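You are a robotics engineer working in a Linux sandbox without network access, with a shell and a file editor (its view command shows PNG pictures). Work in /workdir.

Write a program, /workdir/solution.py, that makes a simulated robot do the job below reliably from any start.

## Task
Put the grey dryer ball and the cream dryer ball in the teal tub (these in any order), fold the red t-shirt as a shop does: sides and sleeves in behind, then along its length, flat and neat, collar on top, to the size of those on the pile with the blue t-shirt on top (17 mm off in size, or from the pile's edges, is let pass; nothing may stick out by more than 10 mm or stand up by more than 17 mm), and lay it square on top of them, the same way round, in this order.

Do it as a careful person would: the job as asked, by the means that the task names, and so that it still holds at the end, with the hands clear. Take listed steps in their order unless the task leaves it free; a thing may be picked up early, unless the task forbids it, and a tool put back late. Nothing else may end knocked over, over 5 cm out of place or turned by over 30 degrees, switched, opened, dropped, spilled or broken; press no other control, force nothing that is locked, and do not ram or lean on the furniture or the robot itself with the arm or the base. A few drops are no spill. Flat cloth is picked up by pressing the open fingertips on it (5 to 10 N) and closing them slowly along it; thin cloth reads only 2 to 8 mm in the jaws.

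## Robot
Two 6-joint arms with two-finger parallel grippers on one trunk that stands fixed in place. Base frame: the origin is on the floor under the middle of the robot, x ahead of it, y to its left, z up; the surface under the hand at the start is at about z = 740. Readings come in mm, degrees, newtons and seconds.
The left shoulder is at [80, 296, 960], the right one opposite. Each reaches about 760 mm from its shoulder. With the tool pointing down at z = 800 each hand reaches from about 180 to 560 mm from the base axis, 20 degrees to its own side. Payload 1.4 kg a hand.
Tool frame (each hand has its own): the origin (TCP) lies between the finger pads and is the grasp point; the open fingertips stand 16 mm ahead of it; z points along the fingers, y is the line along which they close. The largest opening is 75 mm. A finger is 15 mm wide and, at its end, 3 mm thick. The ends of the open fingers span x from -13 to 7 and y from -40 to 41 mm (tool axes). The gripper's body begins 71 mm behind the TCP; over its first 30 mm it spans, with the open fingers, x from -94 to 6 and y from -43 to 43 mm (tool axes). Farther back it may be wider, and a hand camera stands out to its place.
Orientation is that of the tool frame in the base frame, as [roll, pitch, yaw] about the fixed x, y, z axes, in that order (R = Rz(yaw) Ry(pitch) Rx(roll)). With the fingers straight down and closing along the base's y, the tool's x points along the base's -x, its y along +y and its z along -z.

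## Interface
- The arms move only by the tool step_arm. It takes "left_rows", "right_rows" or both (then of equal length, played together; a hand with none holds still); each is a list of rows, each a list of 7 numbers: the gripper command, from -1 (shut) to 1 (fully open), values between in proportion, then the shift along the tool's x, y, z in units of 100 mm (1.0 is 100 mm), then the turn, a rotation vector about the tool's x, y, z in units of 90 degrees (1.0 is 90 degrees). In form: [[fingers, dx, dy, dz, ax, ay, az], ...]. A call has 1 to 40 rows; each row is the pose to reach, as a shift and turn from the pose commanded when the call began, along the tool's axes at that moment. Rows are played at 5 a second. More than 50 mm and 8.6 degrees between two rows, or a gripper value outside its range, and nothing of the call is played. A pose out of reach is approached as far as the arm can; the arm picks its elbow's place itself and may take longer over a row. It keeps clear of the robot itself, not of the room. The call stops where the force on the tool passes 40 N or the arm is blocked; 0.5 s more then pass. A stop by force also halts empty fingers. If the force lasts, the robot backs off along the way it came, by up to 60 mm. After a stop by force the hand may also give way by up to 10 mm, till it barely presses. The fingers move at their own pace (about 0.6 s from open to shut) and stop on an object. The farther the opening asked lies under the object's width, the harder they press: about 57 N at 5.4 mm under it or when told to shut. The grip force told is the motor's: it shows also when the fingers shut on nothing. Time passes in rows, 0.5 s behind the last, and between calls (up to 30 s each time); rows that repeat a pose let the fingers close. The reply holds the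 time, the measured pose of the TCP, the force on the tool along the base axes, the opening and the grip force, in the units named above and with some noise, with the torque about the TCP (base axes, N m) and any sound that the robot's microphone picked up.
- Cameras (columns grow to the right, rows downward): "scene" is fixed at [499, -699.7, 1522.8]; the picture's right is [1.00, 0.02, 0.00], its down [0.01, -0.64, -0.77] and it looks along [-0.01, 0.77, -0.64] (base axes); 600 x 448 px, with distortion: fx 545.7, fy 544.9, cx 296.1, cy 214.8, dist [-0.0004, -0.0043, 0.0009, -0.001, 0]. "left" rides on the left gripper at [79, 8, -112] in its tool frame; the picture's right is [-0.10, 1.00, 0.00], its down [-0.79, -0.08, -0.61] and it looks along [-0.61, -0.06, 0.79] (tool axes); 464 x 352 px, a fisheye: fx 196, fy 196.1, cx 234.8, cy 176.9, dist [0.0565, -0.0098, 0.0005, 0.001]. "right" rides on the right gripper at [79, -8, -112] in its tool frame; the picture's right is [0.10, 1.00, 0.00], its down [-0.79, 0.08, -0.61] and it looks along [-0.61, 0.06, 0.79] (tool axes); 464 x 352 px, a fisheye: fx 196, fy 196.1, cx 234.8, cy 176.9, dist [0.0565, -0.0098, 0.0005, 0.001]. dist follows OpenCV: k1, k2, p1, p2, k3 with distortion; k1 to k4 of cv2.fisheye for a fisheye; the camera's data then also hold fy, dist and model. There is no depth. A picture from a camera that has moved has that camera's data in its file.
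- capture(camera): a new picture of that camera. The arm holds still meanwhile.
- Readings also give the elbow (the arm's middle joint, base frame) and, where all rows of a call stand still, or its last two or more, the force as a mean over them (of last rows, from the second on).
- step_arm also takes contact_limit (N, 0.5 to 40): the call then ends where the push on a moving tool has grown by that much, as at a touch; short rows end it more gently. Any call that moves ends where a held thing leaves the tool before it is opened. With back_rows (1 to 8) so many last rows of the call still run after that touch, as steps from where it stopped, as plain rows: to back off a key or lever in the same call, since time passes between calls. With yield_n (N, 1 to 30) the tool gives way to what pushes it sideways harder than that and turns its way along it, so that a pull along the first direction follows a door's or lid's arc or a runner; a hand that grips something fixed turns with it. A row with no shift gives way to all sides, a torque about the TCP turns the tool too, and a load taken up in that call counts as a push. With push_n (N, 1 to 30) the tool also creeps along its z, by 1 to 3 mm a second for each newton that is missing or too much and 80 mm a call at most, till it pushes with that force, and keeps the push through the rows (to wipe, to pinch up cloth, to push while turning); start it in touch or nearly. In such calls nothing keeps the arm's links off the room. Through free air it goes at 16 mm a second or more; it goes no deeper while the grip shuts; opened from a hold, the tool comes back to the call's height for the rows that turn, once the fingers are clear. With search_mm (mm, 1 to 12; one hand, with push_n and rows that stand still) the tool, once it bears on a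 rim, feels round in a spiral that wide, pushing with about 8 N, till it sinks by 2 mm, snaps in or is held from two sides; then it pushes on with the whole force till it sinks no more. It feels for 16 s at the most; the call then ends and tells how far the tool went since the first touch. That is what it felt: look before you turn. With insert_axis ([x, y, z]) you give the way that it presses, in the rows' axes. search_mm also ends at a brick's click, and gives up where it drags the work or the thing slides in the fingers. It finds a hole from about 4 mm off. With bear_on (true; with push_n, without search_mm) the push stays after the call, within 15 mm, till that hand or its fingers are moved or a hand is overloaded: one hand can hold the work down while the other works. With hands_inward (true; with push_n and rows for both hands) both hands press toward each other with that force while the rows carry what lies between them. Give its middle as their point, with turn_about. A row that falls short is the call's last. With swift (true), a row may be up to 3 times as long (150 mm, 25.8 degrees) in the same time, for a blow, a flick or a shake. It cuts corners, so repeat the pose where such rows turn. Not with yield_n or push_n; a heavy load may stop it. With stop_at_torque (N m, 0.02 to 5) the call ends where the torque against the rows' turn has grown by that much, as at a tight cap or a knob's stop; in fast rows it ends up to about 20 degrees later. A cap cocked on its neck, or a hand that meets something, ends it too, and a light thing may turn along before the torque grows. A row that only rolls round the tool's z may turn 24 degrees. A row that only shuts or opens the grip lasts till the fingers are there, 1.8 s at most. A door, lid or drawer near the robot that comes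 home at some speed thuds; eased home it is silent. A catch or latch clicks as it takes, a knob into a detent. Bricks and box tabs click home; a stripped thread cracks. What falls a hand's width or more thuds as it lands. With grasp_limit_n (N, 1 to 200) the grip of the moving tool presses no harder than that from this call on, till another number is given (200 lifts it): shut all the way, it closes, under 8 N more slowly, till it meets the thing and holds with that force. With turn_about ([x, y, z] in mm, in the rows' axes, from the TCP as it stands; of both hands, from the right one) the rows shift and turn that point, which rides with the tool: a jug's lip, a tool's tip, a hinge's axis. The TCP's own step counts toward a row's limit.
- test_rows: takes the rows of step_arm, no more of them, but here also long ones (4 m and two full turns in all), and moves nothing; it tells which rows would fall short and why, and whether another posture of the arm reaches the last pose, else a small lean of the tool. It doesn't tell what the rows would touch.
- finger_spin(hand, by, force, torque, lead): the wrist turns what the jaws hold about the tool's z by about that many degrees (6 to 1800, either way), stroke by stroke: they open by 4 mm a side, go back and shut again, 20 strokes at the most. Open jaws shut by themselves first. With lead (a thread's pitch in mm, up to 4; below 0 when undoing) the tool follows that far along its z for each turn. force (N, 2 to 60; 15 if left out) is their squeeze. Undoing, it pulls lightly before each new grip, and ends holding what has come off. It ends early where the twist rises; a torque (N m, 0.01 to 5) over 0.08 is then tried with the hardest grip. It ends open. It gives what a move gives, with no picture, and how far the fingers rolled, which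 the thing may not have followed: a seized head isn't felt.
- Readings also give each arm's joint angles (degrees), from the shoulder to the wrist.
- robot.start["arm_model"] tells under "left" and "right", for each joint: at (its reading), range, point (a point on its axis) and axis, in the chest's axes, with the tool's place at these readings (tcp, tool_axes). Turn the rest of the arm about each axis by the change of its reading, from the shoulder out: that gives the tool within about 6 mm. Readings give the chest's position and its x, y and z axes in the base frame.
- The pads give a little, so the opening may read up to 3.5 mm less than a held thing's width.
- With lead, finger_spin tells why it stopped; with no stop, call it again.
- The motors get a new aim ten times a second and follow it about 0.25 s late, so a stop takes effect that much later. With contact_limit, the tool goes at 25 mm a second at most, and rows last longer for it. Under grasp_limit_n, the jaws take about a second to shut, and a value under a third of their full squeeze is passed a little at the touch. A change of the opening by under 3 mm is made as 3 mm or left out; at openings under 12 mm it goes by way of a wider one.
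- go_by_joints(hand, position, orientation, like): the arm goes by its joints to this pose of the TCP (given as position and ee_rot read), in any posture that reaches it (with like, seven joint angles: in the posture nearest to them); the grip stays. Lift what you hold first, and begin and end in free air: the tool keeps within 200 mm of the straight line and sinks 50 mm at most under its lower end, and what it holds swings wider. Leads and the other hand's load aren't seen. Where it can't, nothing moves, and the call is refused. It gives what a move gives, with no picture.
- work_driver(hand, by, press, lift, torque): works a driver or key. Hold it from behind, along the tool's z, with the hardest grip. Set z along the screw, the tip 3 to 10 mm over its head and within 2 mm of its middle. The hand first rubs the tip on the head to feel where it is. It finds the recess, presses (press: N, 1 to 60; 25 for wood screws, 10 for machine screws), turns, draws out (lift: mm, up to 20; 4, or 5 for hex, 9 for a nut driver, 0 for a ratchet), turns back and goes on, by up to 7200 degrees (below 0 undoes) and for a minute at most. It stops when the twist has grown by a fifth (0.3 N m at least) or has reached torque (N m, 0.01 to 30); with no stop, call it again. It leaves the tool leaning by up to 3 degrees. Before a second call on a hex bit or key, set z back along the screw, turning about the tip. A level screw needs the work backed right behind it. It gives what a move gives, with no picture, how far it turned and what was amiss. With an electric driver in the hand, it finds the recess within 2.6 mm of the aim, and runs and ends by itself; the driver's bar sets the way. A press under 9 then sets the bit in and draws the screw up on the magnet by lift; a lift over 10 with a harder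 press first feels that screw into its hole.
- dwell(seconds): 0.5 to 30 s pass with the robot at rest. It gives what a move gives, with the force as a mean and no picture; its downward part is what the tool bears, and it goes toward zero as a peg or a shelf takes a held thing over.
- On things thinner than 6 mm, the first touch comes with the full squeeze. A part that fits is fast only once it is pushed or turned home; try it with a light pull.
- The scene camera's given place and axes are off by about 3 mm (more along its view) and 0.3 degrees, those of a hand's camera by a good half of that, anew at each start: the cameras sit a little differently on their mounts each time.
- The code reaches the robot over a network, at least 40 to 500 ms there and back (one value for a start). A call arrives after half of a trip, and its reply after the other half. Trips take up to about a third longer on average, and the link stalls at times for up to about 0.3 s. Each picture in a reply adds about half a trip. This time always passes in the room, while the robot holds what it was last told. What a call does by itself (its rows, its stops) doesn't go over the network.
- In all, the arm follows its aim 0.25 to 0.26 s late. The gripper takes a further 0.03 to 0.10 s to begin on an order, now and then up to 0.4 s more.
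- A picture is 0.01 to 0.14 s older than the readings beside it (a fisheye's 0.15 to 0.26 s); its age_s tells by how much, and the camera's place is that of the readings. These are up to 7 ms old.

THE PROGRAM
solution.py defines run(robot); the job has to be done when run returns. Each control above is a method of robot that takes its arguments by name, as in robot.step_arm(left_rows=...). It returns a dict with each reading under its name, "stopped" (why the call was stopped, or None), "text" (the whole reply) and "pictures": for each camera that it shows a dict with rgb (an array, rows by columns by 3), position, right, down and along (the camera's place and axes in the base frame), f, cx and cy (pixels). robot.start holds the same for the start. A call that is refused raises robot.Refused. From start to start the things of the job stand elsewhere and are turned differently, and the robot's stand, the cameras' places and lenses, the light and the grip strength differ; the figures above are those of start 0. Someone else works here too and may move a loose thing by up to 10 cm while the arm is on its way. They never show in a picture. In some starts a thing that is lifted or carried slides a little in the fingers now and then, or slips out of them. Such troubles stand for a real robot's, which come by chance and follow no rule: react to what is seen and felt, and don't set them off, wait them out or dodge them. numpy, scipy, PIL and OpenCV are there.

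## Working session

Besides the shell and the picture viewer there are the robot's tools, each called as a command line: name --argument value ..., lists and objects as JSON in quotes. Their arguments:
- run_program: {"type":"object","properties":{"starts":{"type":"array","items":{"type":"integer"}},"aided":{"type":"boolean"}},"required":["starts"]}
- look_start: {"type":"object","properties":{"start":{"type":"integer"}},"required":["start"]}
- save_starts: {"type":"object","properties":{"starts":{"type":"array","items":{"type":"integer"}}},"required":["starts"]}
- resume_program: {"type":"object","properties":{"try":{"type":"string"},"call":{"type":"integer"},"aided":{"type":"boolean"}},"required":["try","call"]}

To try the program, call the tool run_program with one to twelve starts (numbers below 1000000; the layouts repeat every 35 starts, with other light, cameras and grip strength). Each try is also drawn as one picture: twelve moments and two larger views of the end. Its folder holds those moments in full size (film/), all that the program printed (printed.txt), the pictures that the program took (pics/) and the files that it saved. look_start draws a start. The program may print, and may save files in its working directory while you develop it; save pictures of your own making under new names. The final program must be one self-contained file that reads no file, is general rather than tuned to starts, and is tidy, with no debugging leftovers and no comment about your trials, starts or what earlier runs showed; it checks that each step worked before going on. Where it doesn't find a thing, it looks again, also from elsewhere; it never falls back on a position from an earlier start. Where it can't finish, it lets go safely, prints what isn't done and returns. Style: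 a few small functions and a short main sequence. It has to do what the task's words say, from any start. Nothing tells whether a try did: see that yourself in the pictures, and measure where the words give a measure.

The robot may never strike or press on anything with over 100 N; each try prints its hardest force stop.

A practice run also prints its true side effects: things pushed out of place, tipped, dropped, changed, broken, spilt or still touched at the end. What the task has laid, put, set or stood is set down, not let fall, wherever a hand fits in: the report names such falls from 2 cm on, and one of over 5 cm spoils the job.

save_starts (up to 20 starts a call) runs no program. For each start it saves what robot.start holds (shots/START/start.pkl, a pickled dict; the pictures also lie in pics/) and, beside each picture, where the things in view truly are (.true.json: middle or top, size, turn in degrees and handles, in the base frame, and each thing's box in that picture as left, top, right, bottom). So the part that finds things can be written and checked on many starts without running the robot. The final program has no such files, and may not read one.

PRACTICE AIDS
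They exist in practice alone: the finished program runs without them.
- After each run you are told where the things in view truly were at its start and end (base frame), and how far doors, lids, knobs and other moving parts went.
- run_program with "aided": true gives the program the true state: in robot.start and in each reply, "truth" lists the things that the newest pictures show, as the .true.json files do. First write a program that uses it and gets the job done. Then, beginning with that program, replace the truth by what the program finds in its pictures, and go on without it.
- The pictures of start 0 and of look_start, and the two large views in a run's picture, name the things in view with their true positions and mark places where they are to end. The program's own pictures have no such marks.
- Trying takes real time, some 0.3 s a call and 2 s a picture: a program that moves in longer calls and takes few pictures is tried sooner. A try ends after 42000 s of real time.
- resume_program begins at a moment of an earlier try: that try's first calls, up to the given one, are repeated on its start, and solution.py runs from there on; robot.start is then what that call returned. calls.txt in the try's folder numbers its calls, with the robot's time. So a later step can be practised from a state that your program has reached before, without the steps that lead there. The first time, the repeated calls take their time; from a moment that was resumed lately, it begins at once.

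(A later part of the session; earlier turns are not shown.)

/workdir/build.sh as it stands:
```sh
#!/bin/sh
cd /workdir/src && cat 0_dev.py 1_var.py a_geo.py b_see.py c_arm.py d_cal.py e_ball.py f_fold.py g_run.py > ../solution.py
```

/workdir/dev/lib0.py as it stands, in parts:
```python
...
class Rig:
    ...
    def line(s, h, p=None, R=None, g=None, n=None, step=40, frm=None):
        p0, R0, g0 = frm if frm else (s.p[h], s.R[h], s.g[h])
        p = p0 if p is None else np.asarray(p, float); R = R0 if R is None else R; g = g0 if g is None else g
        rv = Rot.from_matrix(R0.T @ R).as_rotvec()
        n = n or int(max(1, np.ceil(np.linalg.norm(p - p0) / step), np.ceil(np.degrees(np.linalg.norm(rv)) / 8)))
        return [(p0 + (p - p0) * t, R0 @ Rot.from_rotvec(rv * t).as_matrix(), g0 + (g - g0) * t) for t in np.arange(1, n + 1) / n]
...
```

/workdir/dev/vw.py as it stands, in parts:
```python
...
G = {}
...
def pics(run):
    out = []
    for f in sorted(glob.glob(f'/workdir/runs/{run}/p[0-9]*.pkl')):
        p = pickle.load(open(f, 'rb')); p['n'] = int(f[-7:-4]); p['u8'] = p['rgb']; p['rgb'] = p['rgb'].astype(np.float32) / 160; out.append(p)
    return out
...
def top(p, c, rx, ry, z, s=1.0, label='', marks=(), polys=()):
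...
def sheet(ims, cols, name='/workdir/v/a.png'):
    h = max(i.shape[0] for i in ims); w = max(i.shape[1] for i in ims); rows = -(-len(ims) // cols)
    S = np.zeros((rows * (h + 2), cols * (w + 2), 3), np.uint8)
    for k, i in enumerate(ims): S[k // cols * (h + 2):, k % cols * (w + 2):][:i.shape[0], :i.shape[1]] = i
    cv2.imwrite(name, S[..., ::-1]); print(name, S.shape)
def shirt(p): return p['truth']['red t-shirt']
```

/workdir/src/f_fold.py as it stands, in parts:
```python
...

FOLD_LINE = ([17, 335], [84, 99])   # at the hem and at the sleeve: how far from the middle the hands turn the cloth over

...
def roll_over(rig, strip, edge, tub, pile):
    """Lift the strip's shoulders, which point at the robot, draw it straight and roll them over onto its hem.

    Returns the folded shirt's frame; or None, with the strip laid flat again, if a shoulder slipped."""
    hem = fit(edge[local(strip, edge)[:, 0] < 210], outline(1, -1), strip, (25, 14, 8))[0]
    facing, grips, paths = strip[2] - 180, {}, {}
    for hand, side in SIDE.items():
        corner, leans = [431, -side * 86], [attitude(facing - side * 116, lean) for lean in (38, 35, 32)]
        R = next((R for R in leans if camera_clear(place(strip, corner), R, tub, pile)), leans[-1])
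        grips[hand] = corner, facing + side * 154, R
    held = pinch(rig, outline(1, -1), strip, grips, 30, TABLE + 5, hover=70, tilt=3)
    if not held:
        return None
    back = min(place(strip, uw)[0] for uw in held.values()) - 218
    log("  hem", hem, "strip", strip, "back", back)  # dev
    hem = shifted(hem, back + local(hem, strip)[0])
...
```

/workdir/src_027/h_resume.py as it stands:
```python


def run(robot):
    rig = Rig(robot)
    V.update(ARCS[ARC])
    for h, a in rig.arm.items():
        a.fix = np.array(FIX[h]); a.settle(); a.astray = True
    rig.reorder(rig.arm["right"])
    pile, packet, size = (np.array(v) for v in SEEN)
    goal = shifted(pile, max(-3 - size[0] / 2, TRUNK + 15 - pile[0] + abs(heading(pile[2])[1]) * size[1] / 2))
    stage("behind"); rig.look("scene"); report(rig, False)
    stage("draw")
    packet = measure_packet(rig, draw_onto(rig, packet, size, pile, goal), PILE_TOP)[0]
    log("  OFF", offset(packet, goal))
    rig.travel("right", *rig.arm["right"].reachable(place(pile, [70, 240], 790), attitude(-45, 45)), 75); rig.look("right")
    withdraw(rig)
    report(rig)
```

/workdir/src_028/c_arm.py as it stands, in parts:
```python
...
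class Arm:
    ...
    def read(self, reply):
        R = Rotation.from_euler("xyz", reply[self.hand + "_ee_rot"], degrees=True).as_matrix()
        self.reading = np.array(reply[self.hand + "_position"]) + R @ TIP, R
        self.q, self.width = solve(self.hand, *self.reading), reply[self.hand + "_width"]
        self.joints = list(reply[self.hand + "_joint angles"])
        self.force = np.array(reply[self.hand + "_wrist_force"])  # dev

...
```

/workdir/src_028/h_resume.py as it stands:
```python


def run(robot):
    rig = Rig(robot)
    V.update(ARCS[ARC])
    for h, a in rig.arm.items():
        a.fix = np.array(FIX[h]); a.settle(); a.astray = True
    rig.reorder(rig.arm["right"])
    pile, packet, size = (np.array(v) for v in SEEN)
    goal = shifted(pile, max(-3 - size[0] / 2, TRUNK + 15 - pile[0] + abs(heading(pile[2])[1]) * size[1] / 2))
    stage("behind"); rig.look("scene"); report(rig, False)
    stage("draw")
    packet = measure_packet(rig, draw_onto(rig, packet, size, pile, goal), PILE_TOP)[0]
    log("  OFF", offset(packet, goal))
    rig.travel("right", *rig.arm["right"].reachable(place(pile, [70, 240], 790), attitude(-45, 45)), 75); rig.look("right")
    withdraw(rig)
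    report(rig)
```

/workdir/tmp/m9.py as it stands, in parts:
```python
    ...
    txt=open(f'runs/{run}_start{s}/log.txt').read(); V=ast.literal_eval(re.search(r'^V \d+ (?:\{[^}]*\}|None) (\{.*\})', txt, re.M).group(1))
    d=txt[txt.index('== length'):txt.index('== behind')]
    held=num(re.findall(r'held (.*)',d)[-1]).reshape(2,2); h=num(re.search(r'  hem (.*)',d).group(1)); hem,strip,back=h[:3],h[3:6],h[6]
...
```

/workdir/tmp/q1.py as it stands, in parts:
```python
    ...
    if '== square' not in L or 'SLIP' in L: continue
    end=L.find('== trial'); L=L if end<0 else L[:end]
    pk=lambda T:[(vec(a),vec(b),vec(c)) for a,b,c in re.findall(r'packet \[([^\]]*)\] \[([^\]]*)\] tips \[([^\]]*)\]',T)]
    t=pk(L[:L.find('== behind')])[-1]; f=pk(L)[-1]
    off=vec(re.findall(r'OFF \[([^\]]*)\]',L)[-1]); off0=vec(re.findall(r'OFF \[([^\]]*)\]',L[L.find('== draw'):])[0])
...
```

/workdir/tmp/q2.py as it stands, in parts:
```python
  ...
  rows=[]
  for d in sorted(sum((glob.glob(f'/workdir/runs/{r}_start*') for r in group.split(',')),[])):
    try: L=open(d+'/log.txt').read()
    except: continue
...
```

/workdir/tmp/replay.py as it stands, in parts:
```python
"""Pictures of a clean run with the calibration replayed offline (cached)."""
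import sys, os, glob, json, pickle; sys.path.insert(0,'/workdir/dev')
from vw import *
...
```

```bash
cd /workdir; cat > tmp/p1.py <<'E'
"""Side profiles of the strip and of the table packet, relative to the print's middle line."""
import sys, re, glob, os; sys.path.insert(0,'/workdir/dev')
from vw import *
from multiprocessing import Pool
np.set_printoptions(precision=0, suppress=True, linewidth=220)
vec=lambda s: np.array([float(v) for v in s.split()])
def prof(uw, us):
    u,w=uw.T; out=[]
    for sg in (1,-1):
        out.append([np.percentile(sg*w[m],90) if (m:=(abs(u-c)<10)&(sg*w>50)).sum()>3 else np.nan for c in us])
    return np.array(out)
def one(d):
    L=open(d+'/log.txt').read()
    if '== behind' not in L or 'SLIP' in L: return
    name=os.path.basename(d)
    def load(n):
        p=pickle.load(open(f'{d}/p{n:03d}.pkl','rb')); p['rgb']=p['rgb'].astype(np.float32)/160; return p
    first=L[L.find('== side 1'):L.find('== side 2')]
    fs=1 if re.findall(r'pic \d+ (\w+) find_shirt',first[first.find('pinch'):])[0]=='left' else -1
    m=list(re.finditer(r'pic (\d+) \w+ find_shirt \w+\n\s+cloth \[([^\]]*)\]',L[:L.find('== behind')]))
    ms=[x for x in m if x.start()<L.find('== turn')][-1]
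    f=vec(ms.group(2)); e=G['border'](load(int(ms.group(1))),'red',G['place'](f,[225,0]),330,747)
    s=prof(G['local'](f,e),(30,150,260,330,380,410))
    mp=[x for x in re.finditer(r'pic (\d+) \w+ measure_packet \w+\n\s+packet \[([^\]]*)\] \[([^\]]*)\]',L) if x.start()<L.find('== draw')][-1]
    g=vec(mp.group(2)); p=load(int(mp.group(1))); e=G['border'](p,'red',G['place'](g,[110,0]),260,756,dark=0.03)
    t=prof(G['local'](g,e),(25,70,120,160,185,205))
    box=[vec(c) for c in re.findall(r'tips \[([^\]]*)\]',L[:L.find('== trial')] if '== trial' in L else L)][-1]
    held=re.findall(r'held \{(.*)\}',L[L.find('== length'):L.find('== behind')])[-1]
    hw={h:vec(v.replace(',',' ')) for h,v in re.findall(r"'(\w+)': array\(\[([^\]]*)\]",held)}
    return name,fs,s,t,box[3]-box[2],hw['left'],hw['right']
ds=sorted(sum((glob.glob(f'/workdir/runs/{r}_start*') for r in sys.argv[1:]),[]))
ds=[d for d in ds if os.path.exists(d+'/log.txt')]
with Pool(6) as P: R=[r for r in P.map(one,ds) if r]
for fs in (1,-1):
    S=[r for r in R if r[1]==fs]; print('first side',fs,len(S))
    for r in S: print(r[0][:3],r[0][9:],'strip',r[2].sum(0),'packet',r[3].sum(0),'L',r[3][0],'R',r[3][1],'box',round(r[4]),'held',r[5],r[6])
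    if S: print('mean strip',np.nanmean([r[2] for r in S],0).round().tolist(),'packet',np.nanmean([r[3].sum(0) for r in S],0),'sd',np.nanstd([r[3].sum(0) for r in S],0),'box',np.mean([r[4] for r in S]).round(1),np.std([r[4] for r in S]).round(1))
E
OMP_NUM_THREADS=1 python tmp/p1.py 019 020 022 026 027
```

```text
first side 1 23
019 290 strip [177. 182. 182. 186. 188. 187.] packet [196. 195. 195. 197. 197. 190.] L [ 98.  97.  98. 100.  99.  93.] R [98. 98. 98. 97. 98. 97.] box 195 held [407. -75.] [406.  73.]
019 291 strip [177. 182. 182. 187. 188. 188.] packet [191. 193. 194. 193. 191. 188.] L [95. 97. 97. 97. 95. 95.] R [97. 96. 96. 96. 96. 94.] box 198 held [409. -76.] [408.  73.]
019 294 strip [169. 179. 179. 182. 186. 185.] packet [187. 186. 191. 195. 196. 193.] L [96. 94. 95. 97. 98. 96.] R [92. 93. 96. 98. 98. 97.] box 160 held [408. -73.] [408.  74.]
019 297 strip [173. 180. 180. 185. 185. 183.] packet [188. 190. 191. 193. 193. 191.] L [94. 96. 95. 96. 96. 96.] R [94. 94. 96. 97. 97. 94.] box 197 held [408. -76.] [405.  71.]
019 309 strip [176. 179. 180. 183. 185. 183.] packet [196. 199.  nan 207. 206. 198.] L [ 97.  98. 103. 104. 103.  99.] R [ 99. 101.  nan 103. 103.  99.] box 202 held [407. -73.] [408.  73.]
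019 313 strip [171. 179.  nan 190. 192. 192.] packet [192. 179. 192. 195. 195. 188.] L [96. 95. 95. 97. 98. 94.] R [96. 84. 97. 99. 98. 93.] box 195 held [407. -76.] [405.  71.]
020 329 strip [179. 185. 185. 189. 191. 189.] packet [ nan  nan 203. 203. 196. 187.] L [ 99.  99. 102. 103.  99.  92.] R [ nan  nan 101. 100.  98.  95.] box 194 held [408. -74.] [407.  76.]
022 387 strip [ nan 179.  nan 181. 183. 182.] packet [182. 182. 186. 189. 187. 183.] L [90. 91. 93. 96. 94. 92.] R [91. 91. 93. 93. 93. 91.] box 193 held [409. -73.] [408.  74.]
022 396 strip [175. 181. 182. 187. 189. 188.] packet [189. 191. 191. 192. 188. 189.] L [94. 96. 95. 95. 93. 94.] R [94. 95. 96. 96. 95. 95.] box 192 held [410. -78.] [407.  72.]
022 401 strip [176. 183.  nan 190. 191. 190.] packet [194. 193. 196. 197. 195. 188.] L [ 96.  96.  99. 100.  98.  91.] R [98. 97. 97. 97. 97. 97.] box 200 held [407. -73.] [407.  72.]
022 405 strip [178. 184.  nan 190. 191. 191.] packet [194. 193. 195. 197. 196. 190.] L [ 97.  95.  97. 100. 100.  96.] R [97. 97. 98. 98. 96. 94.] box 199 held [408. -73.] [407.  75.]
022 408 strip [ nan 180.  nan 188. 189. 188.] packet [193. 194. 196. 197. 198. 192.] L [97. 97. 98. 99. 99. 95.] R [97. 97. 98. 98. 98. 97.] box 198 held [409. -75.] [405.  68.]
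022 409 strip [ nan 183.  nan 186. 186. 185.] packet [184. 183. 188. 191. 189. 184.] L [93. 91. 94. 96. 96. 92.] R [91. 93. 94. 95. 93. 92.] box 192 held [409. -74.] [408.  73.]
022 414 strip [173. 179. 181. 183. 183. 184.] packet [188. 188.  nan 194. 196. 197.] L [ 94.  94.  94.  97.  99. 100.] R [94. 95. nan 97. 97. 97.] box 197 held [405. -73.] [408.  74.]
026 430 strip [ nan 170.  nan 173. 177. 177.] packet [174. 176. 182. 185. 184. 178.] L [86. 87. 92. 94. 94. 88.] R [88. 88. 91. 91. 90. 90.] box 189 held [406. -73.] [406.  75.]
026 434 strip [168. 179. 183. 187. 189. 189.] packet [ nan 190. 188. 189. 189. 185.] L [95. 95. 94. 95. 94. 91.] R [nan 95. 94. 94. 95. 94.] box 196 held [406. -76.] [407.  76.]
026 435 strip [177. 181. 183. 187. 189. 188.] packet [193.  nan 193. 192. 193. 191.] L [97. 97. 96. 96. 96. 95.] R [96. nan 97. 96. 96. 96.] box 194 held [408. -76.] [408.  73.]
026 437 strip [174. 183. 187. 191. 191. 189.] packet [189. 190. 191. 195. 194. 191.] L [95. 94. 94. 97. 99. 99.] R [94. 95. 97. 98. 96. 93.] box 196 held [408. -74.] [406.  72.]
026 441 strip [173. 179.  nan 180. 182. 181.] packet [186. 187.  nan 192. 192. 187.] L [94. 93. 95. 96. 95. 92.] R [93. 94. nan 96. 97. 95.] box 193 held [408. -72.] [406.  71.]
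027 465 strip [ nan 183.  nan 188. 189. 188.] packet [194. 193. 197. 198. 198. 186.] L [ 97.  96.  99. 101. 100.  91.] R [97. 97. 99. 97. 98. 95.] box 200 held [405. -72.] [406.  71.]
027 477 strip [167. 179. 180. 187. 189. 189.] packet [186. 186. 193. 196. 195. 188.] L [95. 93. 97. 99. 97. 93.] R [92. 94. 96. 97. 99. 95.] box 198 held [407. -71.] [408.  74.]
027 484 strip [172. 180. 181. 183. 186. 185.] packet [193. 195.  nan  nan 209. 204.] L [ 98.  96. 101. 104. 104. 102.] R [ 95.  99.  nan  nan 105. 103.] box 206 held [408. -74.] [408.  76.]
027 488 strip [180. 185.  nan 187. 188. 188.] packet [188.  nan 199. 200. 195. 188.] L [ 95.  98. 100. 100.  97.  91.] R [ 93.  nan  99. 100.  98.  97.] box 200 held [409. -74.] [407.  74.]
mean strip [[86.0, 90.0, 93.0, 93.0, 92.0, 92.0], [88.0, 90.0, 89.0, 93.0, 95.0, 95.0]] packet [189. 189. 193. 195. 195. 189.] sd [5. 6. 5. 5. 5. 5.] box 195.0 8.3
first side -1 18
019 281 strip [176. 184. 183. 185. 188. 186.] packet [187. 186. 191. 193. 191. 190.] L [94. 92. 96. 98. 97. 95.] R [93. 94. 95. 95. 94. 95.] box 193 held [409. -74.] [406.  72.]
019 284 strip [176. 181.  nan 184. 190. 187.] packet [182. 186. 190. 191. 191. 192.] L [92. 94. 94. 95. 96. 96.] R [90. 92. 96. 96. 95. 96.] box 195 held [408. -75.] [408.  76.]
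019 286 strip [176. 183. 184. 186. 189. 188.] packet [195. 193. 196. 198. 197. 188.] L [97. 96. 98. 99. 99. 94.] R [97. 97. 98. 98. 97. 95.] box 199 held [407. -73.] [406.  70.]
019 287 strip [173. 177. 181. 183. 187. 185.] packet [185. 186. 188. 189. 189. 184.] L [92. 92. 94. 96. 96. 93.] R [93. 93. 94. 94. 93. 91.] box 193 held [406. -73.] [406.  74.]
019 299 strip [170. 176. 177. 177. 182. 181.] packet [172. 174. 182. 188. 187. 181.] L [85. 87. 91. 95. 95. 92.] R [87. 88. 92. 94. 92. 90.] box 188 held [408. -74.] [408.  74.]
020 315 strip [175. 179.  nan 183. 186. 185.] packet [187. 184. 185. 186. 188. 189.] L [92. 92. 93. 95. 95. 93.] R [95. 92. 92. 91. 93. 96.] box 194 held [409. -76.] [407.  75.]
022 386 strip [170. 176. 176. 179. 181. 179.] packet [177. 180. 184. 185. 183. 178.] L [90. 89. 92. 93. 92. 88.] R [87. 91. 92. 92. 91. 90.] box 186 held [409. -75.] [406.  72.]
022 389 strip [ nan 185.  nan 185. 188. 188.] packet [187. 183. 187. 191. 193. 190.] L [95. 91. 93. 96. 96. 94.] R [92. 92. 94. 95. 97. 96.] box 195 held [408. -75.] [407.  74.]
022 390 strip [173. 180. 182. 183. 185. 185.] packet [192. 189. 190. 191. 187. 184.] L [97. 94. 95. 95. 94. 91.] R [95. 95. 95. 96. 93. 93.] box 190 held [407. -76.] [408.  72.]
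022 393 strip [177. 184.  nan 186. 186. 185.] packet [188. 191. 197. 201. 203. 194.] L [ 94.  95.  99. 102. 103.  97.] R [94. 96. 98. 99. 99. 97.] box 200 held [406. -71.] [408.  77.]
022 404 strip [167. 174. 175. 177. 180. 179.] packet [183. 185. 192. 190. 190. 183.] L [94. 93. 95. 96. 95. 88.] R [90. 92. 96. 94. 95. 96.] box 196 held [407. -74.] [407.  73.]
026 425 strip [174. 179. 179. 180. 185. 183.] packet [187. 187. 191. 190. 187. 177.] L [95. 94. 96. 96. 91. 79.] R [92. 93. 95. 94. 96. 98.] box 192 held [407. -74.] [408.  71.]
026 427 strip [170. 180. 184. 185. 189. 187.] packet [187. 187. 190. 191. 193. 190.] L [93. 93. 94. 96. 97. 95.] R [94. 94. 96. 95. 95. 95.] box 192 held [407. -74.] [407.  73.]
026 432 strip [171. 180. 185. 188. 191. 192.] packet [185. 188. 190. 191. 192. 192.] L [92. 93. 95. 97. 97. 95.] R [93. 95. 95. 94. 96. 97.] box 194 held [410. -75.] [406.  74.]
027 455 strip [171. 179. 185. 188. 190. 191.] packet [190. 186. 191. 192. 192. 186.] L [94. 93. 95. 96. 97. 93.] R [96. 93. 96. 96. 96. 93.] box 196 held [408. -74.] [406.  74.]
027 458 strip [176. 182.  nan 185. 189. 188.] packet [188. 192. 193. 192. 192. 191.] L [94. 96. 96. 96. 95. 96.] R [93. 95. 97. 96. 97. 95.] box 196 held [409. -76.] [408.  73.]
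027 460 strip [173. 179. 179. 180. 182. 179.] packet [188. 189. 191. 196. 196. 191.] L [ 94.  95.  95.  98. 100.  96.] R [94. 95. 96. 97. 96. 95.] box 198 held [408. -76.] [411.  72.]
027 473 strip [178. 183.  nan 188. 190. 190.] packet [187. 187. 193. 196. 196. 187.] L [ 93.  93.  97. 100.  99.  93.] R [94. 94. 96. 96. 96. 94.] box 197 held [408. -75.] [408.  73.]
mean strip [[87.0, 90.0, 91.0, 92.0, 93.0, 92.0], [87.0, 90.0, 91.0, 92.0, 93.0, 93.0]] packet [186. 186. 190. 192. 192. 187.] sd [5. 4. 4. 4. 4. 5.] box 194.1 3.6
```

```bash
cd /workdir; for r in 019_start309 027_start484 022_start393 020_start329 022_start387 026_start430; do echo $r; grep TRUTH runs/$r/log.txt | tail -22 | cut -c1-420 | awk 'NR%3==1'; grep -E "hem \[|slant" runs/$r/log.txt; done
```

```text
019_start309
TRUTH flat {'centre': [406.0, -120.0, 742.0], 'corners': [[174.0, -287.0, 742.0], [521.0, -373.0, 743.0], [521.0, 132.0, 743.0], [175.0, 46.0, 742.0]], 'top_z': 747.0, 'own_corners': [[174.0, -287.0, 742.0], [175.0, 46.0, 742.0], [521.0, 132.0, 743.0], [521.0, -373.0, 743.0]], 'lies_open': 1.0, 'neck': [609.0, -120.0, 742.0]}
TRUTH side 2 {'centre': [471.0, 34.0, 744.0], 'corners': [[579.0, -189.0, 742.0], [666.0, 151.0, 749.0], [243.0, 157.0, 754.0], [237.0, -93.0, 742.0]], 'top_z': 760.0, 'own_corners': [[237.0, -93.0, 742.0], [253.0, 91.0, 751.0], [583.0, 1.0, 755.0], [579.0, -189.0, 742.0]], 'lies_open': 0.78, 'neck': [672.0, 62.0, 742.0]}
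TRUTH turn {'centre': [443.0, -48.0, 746.0], 'corners': [[251.0, -139.0, 748.0], [673.0, -128.0, 752.0], [666.0, 44.0, 753.0], [255.0, 41.0, 747.0]], 'top_z': 763.0, 'own_corners': [[657.0, -24.0, 753.0], [661.0, -62.0, 750.0], [332.0, 11.0, 746.0], [336.0, -107.0, 762.0]], 'lies_open': 0.52, 'neck': [246.0, -50.0, 742.0]}
TRUTH draw {'centre': [479.0, -524.0, 784.0], 'corners': [[416.0, -607.0, 859.0], [580.0, -610.0, 767.0], [567.0, -426.0, 741.0], [399.0, -447.0, 847.0]], 'top_z': 871.0, 'own_corners': [[532.0, -512.0, 748.0], [530.0, -555.0, 748.0], [522.0, -489.0, 757.0], [499.0, -545.0, 746.0]], 'lies_open': 0.23, 'neck': [584.0, -520.0, 742.0]}
TRUTH draw {'centre': [284.0, -526.0, 793.0], 'corners': [[183.0, -617.0, 805.0], [401.0, -619.0, 793.0], [391.0, -432.0, 793.0], [176.0, -445.0, 790.0]], 'top_z': 816.0, 'own_corners': [[353.0, -511.0, 790.0], [357.0, -552.0, 790.0], [339.0, -487.0, 797.0], [325.0, -546.0, 787.0]], 'lies_open': 0.3, 'neck': [403.0, -516.0, 782.0]}
TRUTH square {'centre': [283.0, -526.0, 792.0], 'corners': [[183.0, -618.0, 799.0], [399.0, -619.0, 793.0], [390.0, -430.0, 792.0], [175.0, -445.0, 789.0]], 'top_z': 812.0, 'own_corners': [[353.0, -510.0, 790.0], [356.0, -552.0, 790.0], [338.0, -487.0, 797.0], [324.0, -545.0, 787.0]], 'lies_open': 0.3, 'neck': [403.0, -516.0, 782.0]}
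V 29 {} {'near_line': 84, 'far_line': 99, 'slant': 40, 'bite': 30, 'back_x': 218, 'cap': 110, 'sweep': 12, 'spread': 8, 'sum': 407, 'land': 30, 'drop': 45, 'aside': 62, 'tilt': 3, 'hitch': 7.5, 'gain': (0.7, 0.65), 'turn_at': 50, 'press': 6, 'pat_u': 40, 'enough': 10, 'extra': 5, 'spot': 125, 'press_yaw': -90, 'slip': None}
  hem [673.1 -47.2 182. ] strip [679.6 -49.3 181.4] back 52.78665069239884
  slant left 40 36.0
  slant right 40 36.0
027_start484
TRUTH flat {'centre': [406.0, -120.0, 742.0], 'corners': [[174.0, -287.0, 742.0], [521.0, -373.0, 743.0], [521.0, 132.0, 743.0], [175.0, 46.0, 742.0]], 'top_z': 747.0, 'own_corners': [[174.0, -287.0, 742.0], [175.0, 46.0, 742.0], [521.0, 132.0, 743.0], [521.0, -373.0, 743.0]], 'lies_open': 1.0, 'neck': [609.0, -120.0, 742.0]}
TRUTH side 2 {'centre': [472.0, 32.0, 744.0], 'corners': [[239.0, -99.0, 742.0], [584.0, -189.0, 742.0], [665.0, 153.0, 749.0], [242.0, 150.0, 744.0]], 'top_z': 759.0, 'own_corners': [[239.0, -99.0, 742.0], [248.0, 83.0, 756.0], [580.0, 3.0, 759.0], [584.0, -189.0, 742.0]], 'lies_open': 0.79, 'neck': [673.0, 64.0, 742.0]}
TRUTH turn {'centre': [442.0, -51.0, 746.0], 'corners': [[249.0, -138.0, 750.0], [668.0, -133.0, 742.0], [667.0, 34.0, 743.0], [257.0, 42.0, 745.0]], 'top_z': 765.0, 'own_corners': [[658.0, -33.0, 750.0], [661.0, -67.0, 755.0], [335.0, 10.0, 747.0], [333.0, -105.0, 763.0]], 'lies_open': 0.51, 'neck': [246.0, -49.0, 742.0]}
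TRUTH behind {'centre': [538.0, -520.0, 752.0], 'corners': [[435.0, -603.0, 746.0], [652.0, -614.0, 748.0], [645.0, -421.0, 743.0], [447.0, -430.0, 764.0]], 'top_z': 779.0, 'own_corners': [[606.0, -505.0, 749.0], [610.0, -542.0, 749.0], [585.0, -481.0, 755.0], [581.0, -545.0, 749.0]], 'lies_open': 0.3, 'neck': [657.0, -528.0, 742.0]}
TRUTH draw {'centre': [282.0, -533.0, 793.0], 'corners': [[389.0, -638.0, 783.0], [393.0, -436.0, 775.0], [193.0, -443.0, 805.0], [174.0, -602.0, 791.0]], 'top_z': 821.0, 'own_corners': [[351.0, -518.0, 791.0], [353.0, -558.0, 791.0], [334.0, -496.0, 796.0], [329.0, -561.0, 790.0]], 'lies_open': 0.3, 'neck': [405.0, -550.0, 780.0]}
TRUTH square {'centre': [281.0, -532.0, 792.0], 'corners': [[388.0, -638.0, 783.0], [391.0, -435.0, 775.0], [192.0, -441.0, 800.0], [178.0, -609.0, 791.0]], 'top_z': 816.0, 'own_corners': [[351.0, -518.0, 791.0], [353.0, -558.0, 791.0], [334.0, -495.0, 796.0], [329.0, -561.0, 790.0]], 'lies_open': 0.3, 'neck': [404.0, -549.0, 781.0]}
  hem [672.5 -55.4 179.9] strip [679.8 -55.9 180. ] back 53.89650759047424
  slant left 40 36.0
  slant right 40 36.0
022_start393
TRUTH flat {'centre': [406.0, 30.0, 742.0], 'corners': [[174.0, -137.0, 742.0], [521.0, -223.0, 743.0], [521.0, 282.0, 743.0], [175.0, 196.0, 742.0]], 'top_z': 747.0, 'own_corners': [[174.0, -137.0, 742.0], [175.0, 196.0, 742.0], [521.0, 282.0, 743.0], [521.0, -223.0, 743.0]], 'lies_open': 1.0, 'neck': [609.0, 30.0, 742.0]}
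TRUTH side 2 {'centre': [472.0, -34.0, 744.0], 'corners': [[244.0, -153.0, 742.0], [665.0, -155.0, 749.0], [584.0, 187.0, 742.0], [240.0, 95.0, 742.0]], 'top_z': 760.0, 'own_corners': [[253.0, -88.0, 754.0], [240.0, 95.0, 742.0], [584.0, 187.0, 742.0], [583.0, -3.0, 756.0]], 'lies_open': 0.78, 'neck': [673.0, -66.0, 742.0]}
TRUTH turn {'centre': [444.0, -12.0, 746.0], 'corners': [[257.0, -106.0, 747.0], [672.0, -84.0, 754.0], [660.0, 85.0, 753.0], [258.0, 75.0, 749.0]], 'top_z': 763.0, 'own_corners': [[655.0, 20.0, 754.0], [660.0, -19.0, 750.0], [341.0, 40.0, 761.0], [337.0, -78.0, 748.0]], 'lies_open': 0.52, 'neck': [250.0, -15.0, 742.0]}
TRUTH behind {'centre': [532.0, -328.0, 752.0], 'corners': [[435.0, -423.0, 767.0], [645.0, -415.0, 759.0], [629.0, -227.0, 753.0], [428.0, -246.0, 753.0]], 'top_z': 776.0, 'own_corners': [[608.0, -305.0, 751.0], [611.0, -347.0, 749.0], [558.0, -309.0, 747.0], [587.0, -362.0, 756.0]], 'lies_open': 0.29, 'neck': [644.0, -321.0, 742.0]}
TRUTH draw {'centre': [282.0, -339.0, 794.0], 'corners': [[183.0, -424.0, 810.0], [391.0, -433.0, 788.0], [385.0, -243.0, 801.0], [177.0, -263.0, 797.0]], 'top_z': 819.0, 'own_corners': [[358.0, -317.0, 791.0], [361.0, -358.0, 790.0], [307.0, -321.0, 788.0], [339.0, -374.0, 797.0]], 'lies_open': 0.28, 'neck': [395.0, -335.0, 781.0]}
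TRUTH square {'centre': [281.0, -339.0, 793.0], 'corners': [[182.0, -426.0, 803.0], [390.0, -433.0, 788.0], [384.0, -242.0, 801.0], [177.0, -262.0, 794.0]], 'top_z': 815.0, 'own_corners': [[357.0, -316.0, 791.0], [361.0, -358.0, 790.0], [306.0, -321.0, 788.0], [339.0, -374.0, 797.0]], 'lies_open': 0.28, 'neck': [394.0, -335.0, 781.0]}
  hem [668.8  -7.  183.3] strip [669.9  -8.3 183. ] back 42.374815412659075
  slant left 40 36.0
  slant right 40 36.0
020_start329
TRUTH flat {'centre': [506.0, -120.0, 742.0], 'corners': [[274.0, -287.0, 742.0], [621.0, -373.0, 743.0], [621.0, 132.0, 743.0], [275.0, 46.0, 742.0]], 'top_z': 747.0, 'own_corners': [[274.0, -287.0, 742.0], [275.0, 46.0, 742.0], [621.0, 132.0, 743.0], [621.0, -373.0, 743.0]], 'lies_open': 1.0, 'neck': [709.0, -120.0, 742.0]}
TRUTH side 2 {'centre': [474.0, 36.0, 744.0], 'corners': [[575.0, -190.0, 742.0], [672.0, 150.0, 744.0], [248.0, 161.0, 744.0], [237.0, -84.0, 742.0]], 'top_z': 760.0, 'own_corners': [[237.0, -84.0, 742.0], [255.0, 96.0, 757.0], [587.0, 11.0, 760.0], [575.0, -190.0, 742.0]], 'lies_open': 0.78, 'neck': [674.0, 58.0, 742.0]}
TRUTH turn {'centre': [463.0, -49.0, 746.0], 'corners': [[266.0, -129.0, 744.0], [688.0, -140.0, 743.0], [689.0, 38.0, 746.0], [281.0, 51.0, 748.0]], 'top_z': 762.0, 'own_corners': [[677.0, -29.0, 756.0], [680.0, -73.0, 756.0], [358.0, -3.0, 757.0], [356.0, -94.0, 759.0]], 'lies_open': 0.52, 'neck': [266.0, -38.0, 742.0]}
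TRUTH draw {'centre': [601.0, -451.0, 779.0], 'corners': [[533.0, -533.0, 833.0], [715.0, -522.0, 751.0], [682.0, -350.0, 741.0], [510.0, -381.0, 844.0]], 'top_z': 864.0, 'own_corners': [[653.0, -429.0, 749.0], [656.0, -473.0, 749.0], [642.0, -413.0, 754.0], [616.0, -467.0, 746.0]], 'lies_open': 0.24, 'neck': [711.0, -435.0, 742.0]}
TRUTH draw {'centre': [394.0, -486.0, 794.0], 'corners': [[306.0, -576.0, 797.0], [518.0, -553.0, 793.0], [494.0, -389.0, 792.0], [275.0, -417.0, 793.0]], 'top_z': 821.0, 'own_corners': [[460.0, -459.0, 790.0], [466.0, -503.0, 791.0], [448.0, -443.0, 797.0], [426.0, -499.0, 786.0]], 'lies_open': 0.29, 'neck': [504.0, -468.0, 764.0]}
TRUTH square {'centre': [393.0, -485.0, 793.0], 'corners': [[303.0, -575.0, 790.0], [518.0, -553.0, 793.0], [493.0, -388.0, 792.0], [273.0, -417.0, 791.0]], 'top_z': 816.0, 'own_corners': [[460.0, -459.0, 790.0], [466.0, -503.0, 791.0], [448.0, -443.0, 797.0], [426.0, -499.0, 786.0]], 'lies_open': 0.29, 'neck': [504.0, -467.0, 765.0]}
V 14 {} {'near_line': 84, 'far_line': 99, 'slant': 40, 'bite': 30, 'back_x': 218, 'cap': 110, 'sweep': 12, 'spread': 8, 'sum': 407, 'land': 30, 'drop': 45, 'aside': 62, 'tilt': 3, 'hitch': 7.5, 'gain': (0.7, 0.65), 'turn_at': 50, 'press': 6, 'pat_u': 40, 'enough': 10, 'extra': 5, 'spot': 125, 'press_yaw': -90, 'slip': None}
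  hem [689.8 -57.4 178.7] strip [691.9 -58.6 178.8] back 65.2827553047382
  slant left 40 38.0
  slant right 40 36.0
022_start387
TRUTH flat {'centre': [406.0, -20.0, 742.0], 'corners': [[174.0, -187.0, 742.0], [521.0, -273.0, 743.0], [521.0, 232.0, 743.0], [175.0, 146.0, 742.0]], 'top_z': 747.0, 'own_corners': [[174.0, -187.0, 742.0], [175.0, 146.0, 742.0], [521.0, 232.0, 743.0], [521.0, -273.0, 743.0]], 'lies_open': 1.0, 'neck': [609.0, -20.0, 742.0]}
TRUTH side 2 {'centre': [472.0, 35.0, 744.0], 'corners': [[238.0, -94.0, 742.0], [582.0, -186.0, 742.0], [664.0, 153.0, 752.0], [243.0, 155.0, 743.0]], 'top_z': 758.0, 'own_corners': [[238.0, -94.0, 742.0], [250.0, 91.0, 750.0], [581.0, 1.0, 756.0], [582.0, -186.0, 742.0]], 'lies_open': 0.78, 'neck': [672.0, 65.0, 742.0]}
TRUTH turn {'centre': [443.0, 11.0, 746.0], 'corners': [[250.0, -70.0, 745.0], [662.0, -81.0, 742.0], [673.0, 85.0, 742.0], [253.0, 101.0, 749.0]], 'top_z': 764.0, 'own_corners': [[660.0, 21.0, 750.0], [658.0, -16.0, 750.0], [335.0, 79.0, 748.0], [335.0, -51.0, 760.0]], 'lies_open': 0.5, 'neck': [247.0, 12.0, 742.0]}
TRUTH behind {'centre': [537.0, -358.0, 753.0], 'corners': [[435.0, -446.0, 747.0], [657.0, -444.0, 747.0], [649.0, -272.0, 752.0], [432.0, -280.0, 754.0]], 'top_z': 776.0, 'own_corners': [[602.0, -336.0, 749.0], [604.0, -375.0, 749.0], [587.0, -304.0, 763.0], [529.0, -351.0, 745.0]], 'lies_open': 0.29, 'neck': [659.0, -358.0, 742.0]}
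TRUTH draw {'centre': [280.0, -364.0, 794.0], 'corners': [[178.0, -443.0, 787.0], [397.0, -455.0, 785.0], [392.0, -275.0, 791.0], [175.0, -290.0, 798.0]], 'top_z': 819.0, 'own_corners': [[350.0, -342.0, 792.0], [352.0, -383.0, 790.0], [332.0, -312.0, 804.0], [276.0, -357.0, 787.0]], 'lies_open': 0.28, 'neck': [402.0, -368.0, 782.0]}
TRUTH square {'centre': [279.0, -364.0, 794.0], 'corners': [[177.0, -443.0, 785.0], [396.0, -456.0, 785.0], [391.0, -274.0, 791.0], [176.0, -288.0, 796.0]], 'top_z': 816.0, 'own_corners': [[349.0, -342.0, 792.0], [351.0, -383.0, 790.0], [331.0, -312.0, 804.0], [275.0, -357.0, 787.0]], 'lies_open': 0.28, 'neck': [401.0, -368.0, 783.0]}
TRUTH trial {'centre': [282.0, -360.0, 793.0], 'corners': [[178.0, -443.0, 787.0], [398.0, -450.0, 787.0], [394.0, -271.0, 787.0], [177.0, -286.0, 796.0]], 'top_z': 816.0, 'own_corners': [[350.0, -337.0, 792.0], [352.0, -381.0, 790.0], [335.0, -309.0, 806.0], [277.0, -350.0, 786.0]], 'lies_open': 0.28, 'neck': [405.0, -364.0, 781.0]}
  hem [670.5   7.1 177. ] strip [680.7   9.4 178.4] back 53.04702957993487
  slant left 40 36.0
  slant right 40 36.0
026_start430
TRUTH flat {'centre': [456.0, -20.0, 742.0], 'corners': [[224.0, -187.0, 742.0], [571.0, -273.0, 743.0], [571.0, 232.0, 743.0], [225.0, 146.0, 742.0]], 'top_z': 747.0, 'own_corners': [[224.0, -187.0, 742.0], [225.0, 146.0, 742.0], [571.0, 232.0, 743.0], [571.0, -273.0, 743.0]], 'lies_open': 1.0, 'neck': [659.0, -20.0, 742.0]}
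TRUTH side 2 {'centre': [479.0, 33.0, 744.0], 'corners': [[587.0, -188.0, 742.0], [679.0, 144.0, 747.0], [252.0, 158.0, 743.0], [245.0, -90.0, 742.0]], 'top_z': 760.0, 'own_corners': [[245.0, -90.0, 742.0], [256.0, 91.0, 755.0], [583.0, -1.0, 760.0], [587.0, -188.0, 742.0]], 'lies_open': 0.77, 'neck': [681.0, 63.0, 742.0]}
TRUTH turn {'centre': [450.0, 9.0, 746.0], 'corners': [[258.0, -86.0, 747.0], [683.0, -62.0, 742.0], [675.0, 104.0, 743.0], [253.0, 84.0, 748.0]], 'top_z': 763.0, 'own_corners': [[666.0, 38.0, 754.0], [674.0, 4.0, 753.0], [348.0, 55.0, 755.0], [345.0, -58.0, 763.0]], 'lies_open': 0.5, 'neck': [250.0, -6.0, 742.0]}
TRUTH behind {'centre': [599.0, -336.0, 753.0], 'corners': [[504.0, -431.0, 756.0], [723.0, -407.0, 754.0], [700.0, -243.0, 752.0], [493.0, -265.0, 760.0]], 'top_z': 778.0, 'own_corners': [[664.0, -317.0, 749.0], [672.0, -351.0, 751.0], [636.0, -278.0, 754.0], [627.0, -369.0, 749.0]], 'lies_open': 0.27, 'neck': [718.0, -324.0, 742.0]}
TRUTH draw {'centre': [331.0, -368.0, 795.0], 'corners': [[227.0, -452.0, 799.0], [445.0, -456.0, 792.0], [439.0, -275.0, 791.0], [228.0, -295.0, 803.0]], 'top_z': 820.0, 'own_corners': [[407.0, -350.0, 791.0], [405.0, -392.0, 791.0], [377.0, -312.0, 795.0], [363.0, -404.0, 790.0]], 'lies_open': 0.27, 'neck': [450.0, -372.0, 783.0]}
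TRUTH square {'centre': [330.0, -368.0, 794.0], 'corners': [[224.0, -452.0, 792.0], [444.0, -456.0, 792.0], [436.0, -273.0, 792.0], [226.0, -294.0, 798.0]], 'top_z': 815.0, 'own_corners': [[406.0, -350.0, 791.0], [405.0, -392.0, 791.0], [376.0, -311.0, 795.0], [363.0, -404.0, 790.0]], 'lies_open': 0.28, 'neck': [449.0, -371.0, 783.0]}
TRUTH end {'centre': [336.0, -365.0, 793.0], 'corners': [[234.0, -453.0, 796.0], [452.0, -447.0, 789.0], [442.0, -270.0, 793.0], [230.0, -294.0, 800.0]], 'top_z': 816.0, 'own_corners': [[411.0, -345.0, 791.0], [411.0, -386.0, 790.0], [380.0, -307.0, 795.0], [371.0, -401.0, 790.0]], 'lies_open': 0.27, 'neck': [455.0, -363.0, 777.0]}
  hem [680.5  29.2 182.6] strip [683.7  30.3 183.2] back 55.75387247460719
  slant left 40 36.0
  slant right 40 38.0
```

```bash
cd /workdir; cat > tmp/p2.py <<'E'
import sys, re; sys.path.insert(0,'/workdir/dev')
from vw import *
vec=lambda s: np.array([float(v) for v in s.split()])
ims=[]
for r in sys.argv[1].split(','):
    P=pics(r); L=open(f'/workdir/runs/{r}/log.txt').read(); by={p['n']:p for p in P}
    m=list(re.finditer(r'pic (\d+) \w+ find_shirt \w+\n\s+cloth \[([^\]]*)\]',L[:L.find('== behind')]))
    a=[x for x in m if x.start()<L.find('== turn')][-1]; b=m[-1]; row=[]
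    for x in (a,b):
        f=vec(x.group(2)); row.append(top(by[int(x.group(1))],G['place'](f,[225,0]),235,120,747,0.8,r,polys=[G['place'](f,G['outline'](1,-1)[:,:2])]))
    mp=list(re.finditer(r'pic (\d+) \w+ measure_packet \w+\n\s+packet \[([^\]]*)\]',L))
    for x,z in ((mp[0],756),(mp[-1],798)):
        f=vec(x.group(2)); p=by[int(x.group(1))]; t=p['truth'].get('red t-shirt',{})
        row.append(top(p,G['place'](f,[110,0]),150,130,z,1.25,'',marks=t.get('own_corners',[])))
    ims.append(np.hstack([i[:375] for i in row]))
sheet(ims,1)
E
python tmp/p2.py 027_start484,019_start309,022_start393,020_start329; cat res.sh
```

```text
/workdir/v/a.png (1508, 1036, 3)
#!/bin/sh
# usage: res.sh RUN_startN ARC
cd /workdir && ./build.sh && cat src/h_resume.py >> solution.py && python - "$1" "$2" <<'P' >> solution.py
import sys,re
L=open(f'/workdir/runs/{sys.argv[1]}/log.txt').read()
print("FIX =", re.search(r"FIX (\{.*\})",L).group(1))
pre=L[:L.find('== draw')]
num=lambda t:[float(x) for x in t.split()]
pile=num(re.findall(r"PILE \[([^\]]*)\]",pre)[-1])
pk=re.findall(r"packet \[([^\]]*)\] \[([^\]]*)\]",pre)[-1]
print("SEEN =",[pile,num(pk[0]),num(pk[1])])
print(f"ARC = {sys.argv[2]!r}")
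P
```

View /workdir/v/a.png

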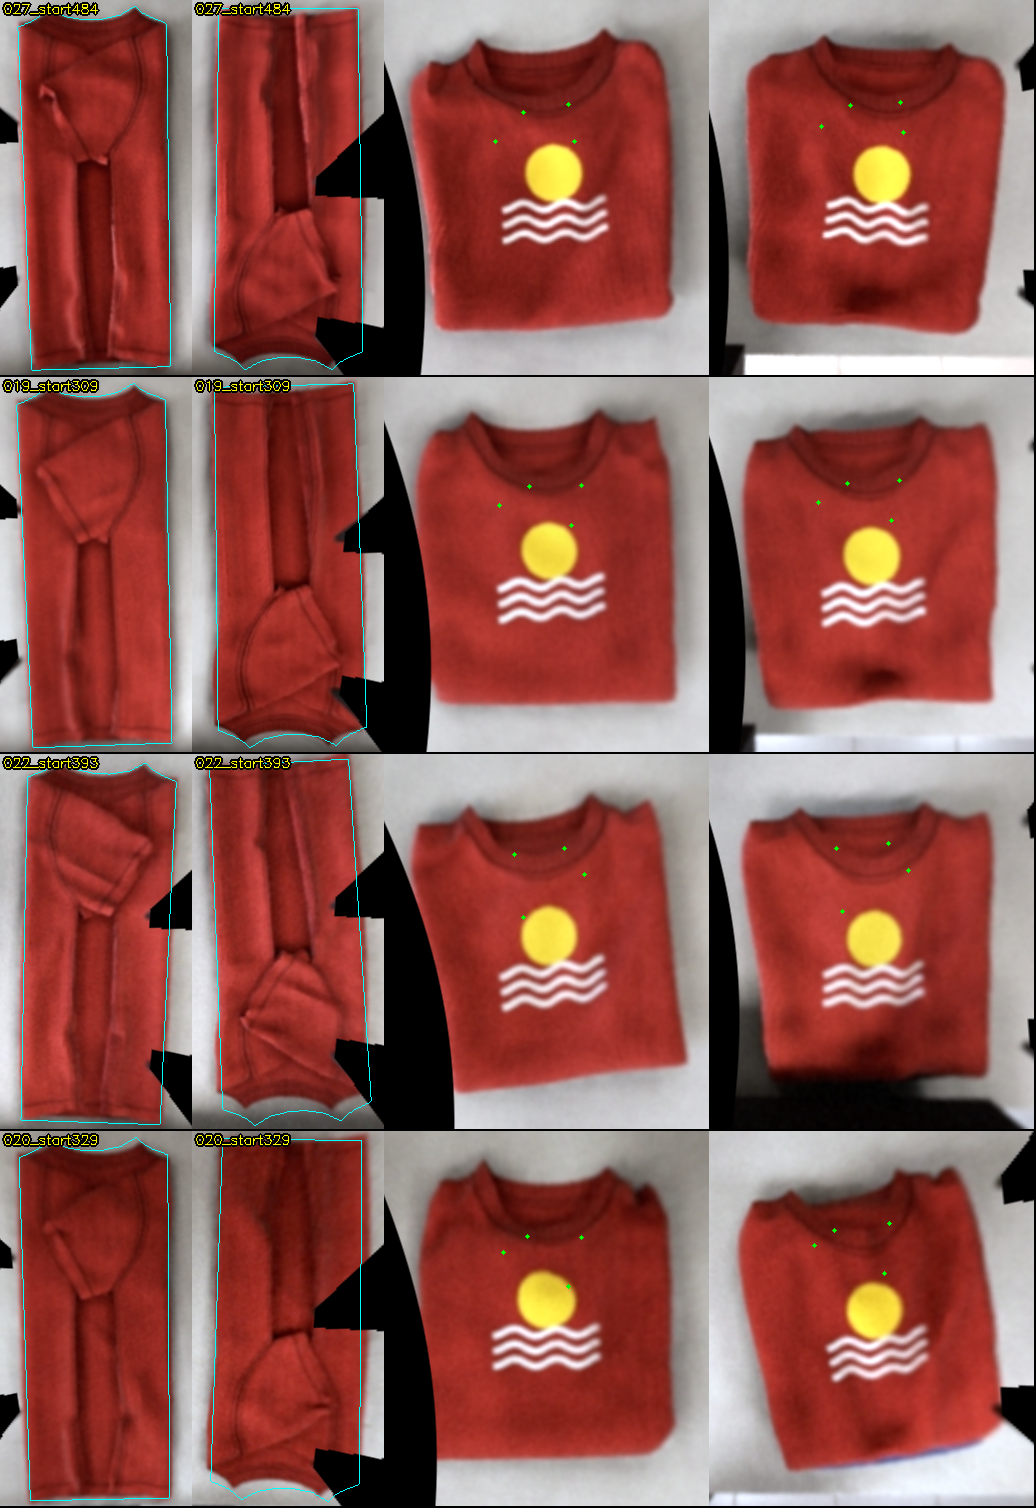

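```bash
cd /workdir; cat src/d_cal.py | head -120; diff -r src src_028 && echo same
```

```text
# ---------------------------------------------------------------- the flat shirt, and calibration on it

# Half of the shirt's outline, along from the hem and across from the middle.
HALF = np.array([[0, 166.5], [263.5, 166.5], [249.5, 205], [338, 262], [348.5, 252.5], [399.5, 165.5],
                 [437, 73.6], [443, 63], [451.5, 54], [440.5, 34], [436, 9]])
FOLDED_HALF = np.vstack([[[0, 87], [429, 93]], HALF[6:]])
PILE, PILE_TOP = (229.0, 189.0), TABLE + 42
PILE_HALF = np.array([[-113, 76], [-100, 84], [0, 88], [77, 91], [91, 60], [103, 48], [93, 12]])
TUB, TUB_TOP = (160.0, 100.0), TABLE + 45
SURVEY = [((300, 200, 930), 0, 0), ((450, 190, 830), 0, -60), ((540, 120, 830), 28, 0), ((540, -20, 830), 40, 0),
          ((400, 20, 830), 15, 70), ((270, -120, 830), 10, 60), ((320, 40, 830), 35, 0), ((330, 330, 880), 5, -70)]
SEARCH = [(350, 150), (500, 300), (330, 400), (450, 520), (480, 100)]


def outline(*folded):
    """The shirt's rim with these sides (1 left, -1 right) folded in."""
    return mirrored(*(FOLDED_HALF if side in folded else HALF for side in (1, -1)))


def views(rig, first):
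    """Pictures of the whole table: the scene camera's, then each hand's from several places."""
    rig.park(*SIDE)
    yield rig.look("scene")
    for hand in (first, HAND[-SIDE[first]]):
        for x, y in SEARCH:
            yield rig.look_down((x, y * SIDE[hand]), hand, z=970)


def sightings(rig, colour, model, z, hand, near):
    """Where a thing may be: first where it is expected, then wherever a picture of the table shows it."""
    if near is not None:
        yield near
    for picture in views(rig, hand):
        frame = find_shape(picture, colour, model, z, np.array([480, 0, 0 if near is None else near[2]]), 700)
        if frame is not None:
            yield frame


def locate(rig, what, colour, model, top, hand, near):
    """The frame of a thing, measured from right above it."""
    for frame in sightings(rig, colour, model, top - 12, hand, near):
        for _ in range(3):
            guess, frame = frame, find_shape(rig.look_down(frame - [0, 30, 0], hand, -90, z=top + 180), colour, model, top, frame, 260)
            if frame is None:
                break
            if np.linalg.norm((frame - guess)[:2]) < 35:
                return frame
    raise Trouble(f"the {what} was not found")


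def find_pile(rig, near=None):
    return locate(rig, "pile", "blue", mirrored(PILE_HALF, PILE_HALF), PILE_TOP - 6, "right", near)


def find_tub(rig, near=None):
    tub = locate(rig, "teal tub", "teal", oblong(*TUB), TUB_TOP, "left", near)
    return np.array([*tub[:2], (tub[2] + 90) % 180 - 90])


def find_flat_shirt(*pictures):
    edge = np.vstack([border(picture, "red", (480, 0), 480, TABLE + 3) for picture in pictures])
    if len(edge) < 100:
        return None
    low, high = np.percentile(edge[:, :2], [1, 99], axis=0)
    frame, support = max((fit(edge, outline(), [high[0] - 450, y, 0]) for y in (low[1] + 262, high[1] - 262)), key=lambda f: f[1])
    log("  flat", frame, support)  # dev
    return frame if support > 450 else None


def match_rim(picture, frame):
    """Points of the flat shirt's outline that a picture shows, with their pixels and the border's normals there."""
    edge = border(picture, "red", place(frame, [225, 0]), 340, TABLE + 3)
    if len(edge) < 100:
        return None
    near, partners = pair(edge, outline(), fit(edge, outline(), frame, (60, 40, 25, 18))[0], 18)
    edge = edge[near]
    pixels = project(picture, point(edge, TABLE + 3))
    along = project(picture, point(edge[:, :2] + edge[:, [3, 2]] * [1, -1], TABLE + 3)) - pixels
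    return partners, pixels, unit(along)[:, ::-1] * [1, -1]


def survey(rig):
    """Each hand's pictures of the flat shirt from many postures."""
    shots = []
    for hand, side in SIDE.items():
        for p, lean, roll in SURVEY:
            p = np.array(p, float) * [1, side, 1]
            rig.go(hand, p, attitude(bearing(hand, p) + roll * side, lean, bearing(hand, p)))
            shots.append((rig.arm[hand], rig.look(hand, calibrated=False)))
        rig.park(hand)
    return shots


def calibrate(rig):
    """Find each arm's joint and camera errors from its own pictures of the flat shirt; returns the shirt's frame."""
    for most in (200, 400):
        overviews = [rig.look("scene")]
        rig.park(*SIDE)
        overviews.append(rig.look("scene"))
        shots = survey(rig)
        frames = (find_flat_shirt(*pictures) for pictures in [overviews] + [[picture] for _, picture in shots])
        frame = next((frame for frame in frames if frame is not None), None)
        if frame is not None:
            frame, misfit = adjust(rig, shots, frame)
            if misfit < most:
                return frame
    raise Trouble("the red t-shirt was not found lying flat")


def adjust(rig, shots, seen):
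    """Set the arms' calibrations so that all pictures agree on the shirt; returns its frame and the misfit left."""
    spread = np.array([1, 1, 1, 3, 2.5, 2.5, 6, 6, 6, 1.2, 1.2, 1.2, 0.25, 0.25, 0.25] * 2 + [10, 10, 0.3])
    v = np.zeros(33)

    def fix(v, arm):
        return v[:15] if arm.hand == "left" else v[15:30]

    def misfit(v):
same
```

```bash
cd /workdir; python - <<'E'
import re
p='src/f_fold.py'; s=open(p).read()
s=s.replace("FOLD_LINE = ([17, 335], [84, 99]) ","FOLD_LINE = ([17, 335], [83, 95]) ").replace("[431, -side * 86]","[432.5, -side * 82]")
open(p,'w').write(s)
p='src/d_cal.py'; s=open(p).read()
s=s.replace("[[0, 87], [429, 93]]","[[0, 86], [430.5, 89.5]]")
open(p,'w').write(s)
E
diff -r src src_028; ./build.sh; timeout 550 env SOFT=1 SEED=3 python dev/fake2.py 0 29 2>&1 | tail -8; cp -r src src_029
```

```text
diff -r src/d_cal.py src_028/d_cal.py
8c8
< FOLDED_HALF = np.vstack([[[0, 86], [430.5, 89.5]], HALF[6:]])
---
> FOLDED_HALF = np.vstack([[[0, 87], [429, 93]], HALF[6:]])
diff -r src/f_fold.py src_028/f_fold.py
127c127
< FOLD_LINE = ([17, 335], [83, 95])   # at the hem and at the sleeve: how far from the middle the hands turn the cloth over
---
> FOLD_LINE = ([17, 335], [84, 99])   # at the hem and at the sleeve: how far from the middle the hands turn the cloth over
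270c270
<         corner, leans = [432.5, -side * 82], [attitude(facing - side * 116, lean) for lean in (38, 35, 32)]
---
>         corner, leans = [431, -side * 86], [attitude(facing - side * 116, lean) for lean in (38, 35, 32)]
0 time 389
    {('balls', 'l', 'tip teal'): -27, ('side 2', 'fore', 'fore'): 132, ('side 2', 'cam', 'hand'): 129, ('side 2', 'cam', 'finger'): 129, ('turn', 'r', 'camfloor'): -7, ('draw', 'r', 'tip fold'): 19, ('square', 'r', 'tip fold'): 0}
    length  slant left 40 36.0
    length  slant right 40 36.0
29 time 392
    {('balls', 'l', 'tip teal'): -14, ('side 1', 'fore', 'fore'): 119, ('side 1', 'cam', 'hand'): 112, ('side 1', 'cam', 'finger'): 124, ('side 2', 'fore', 'fore'): 121, ('side 2', 'hand', 'cam'): 114, ('length', 'l', 'plate'): 5, ('length', 'bodies'): 28, ('length', 'finger', 'finger'): 125, ('draw', 'r', 'tip fold'): 17, ('square', 'r', 'tip fold'): -10}
    length  slant left 40 36.0
    length  slant right 40 36.0
```

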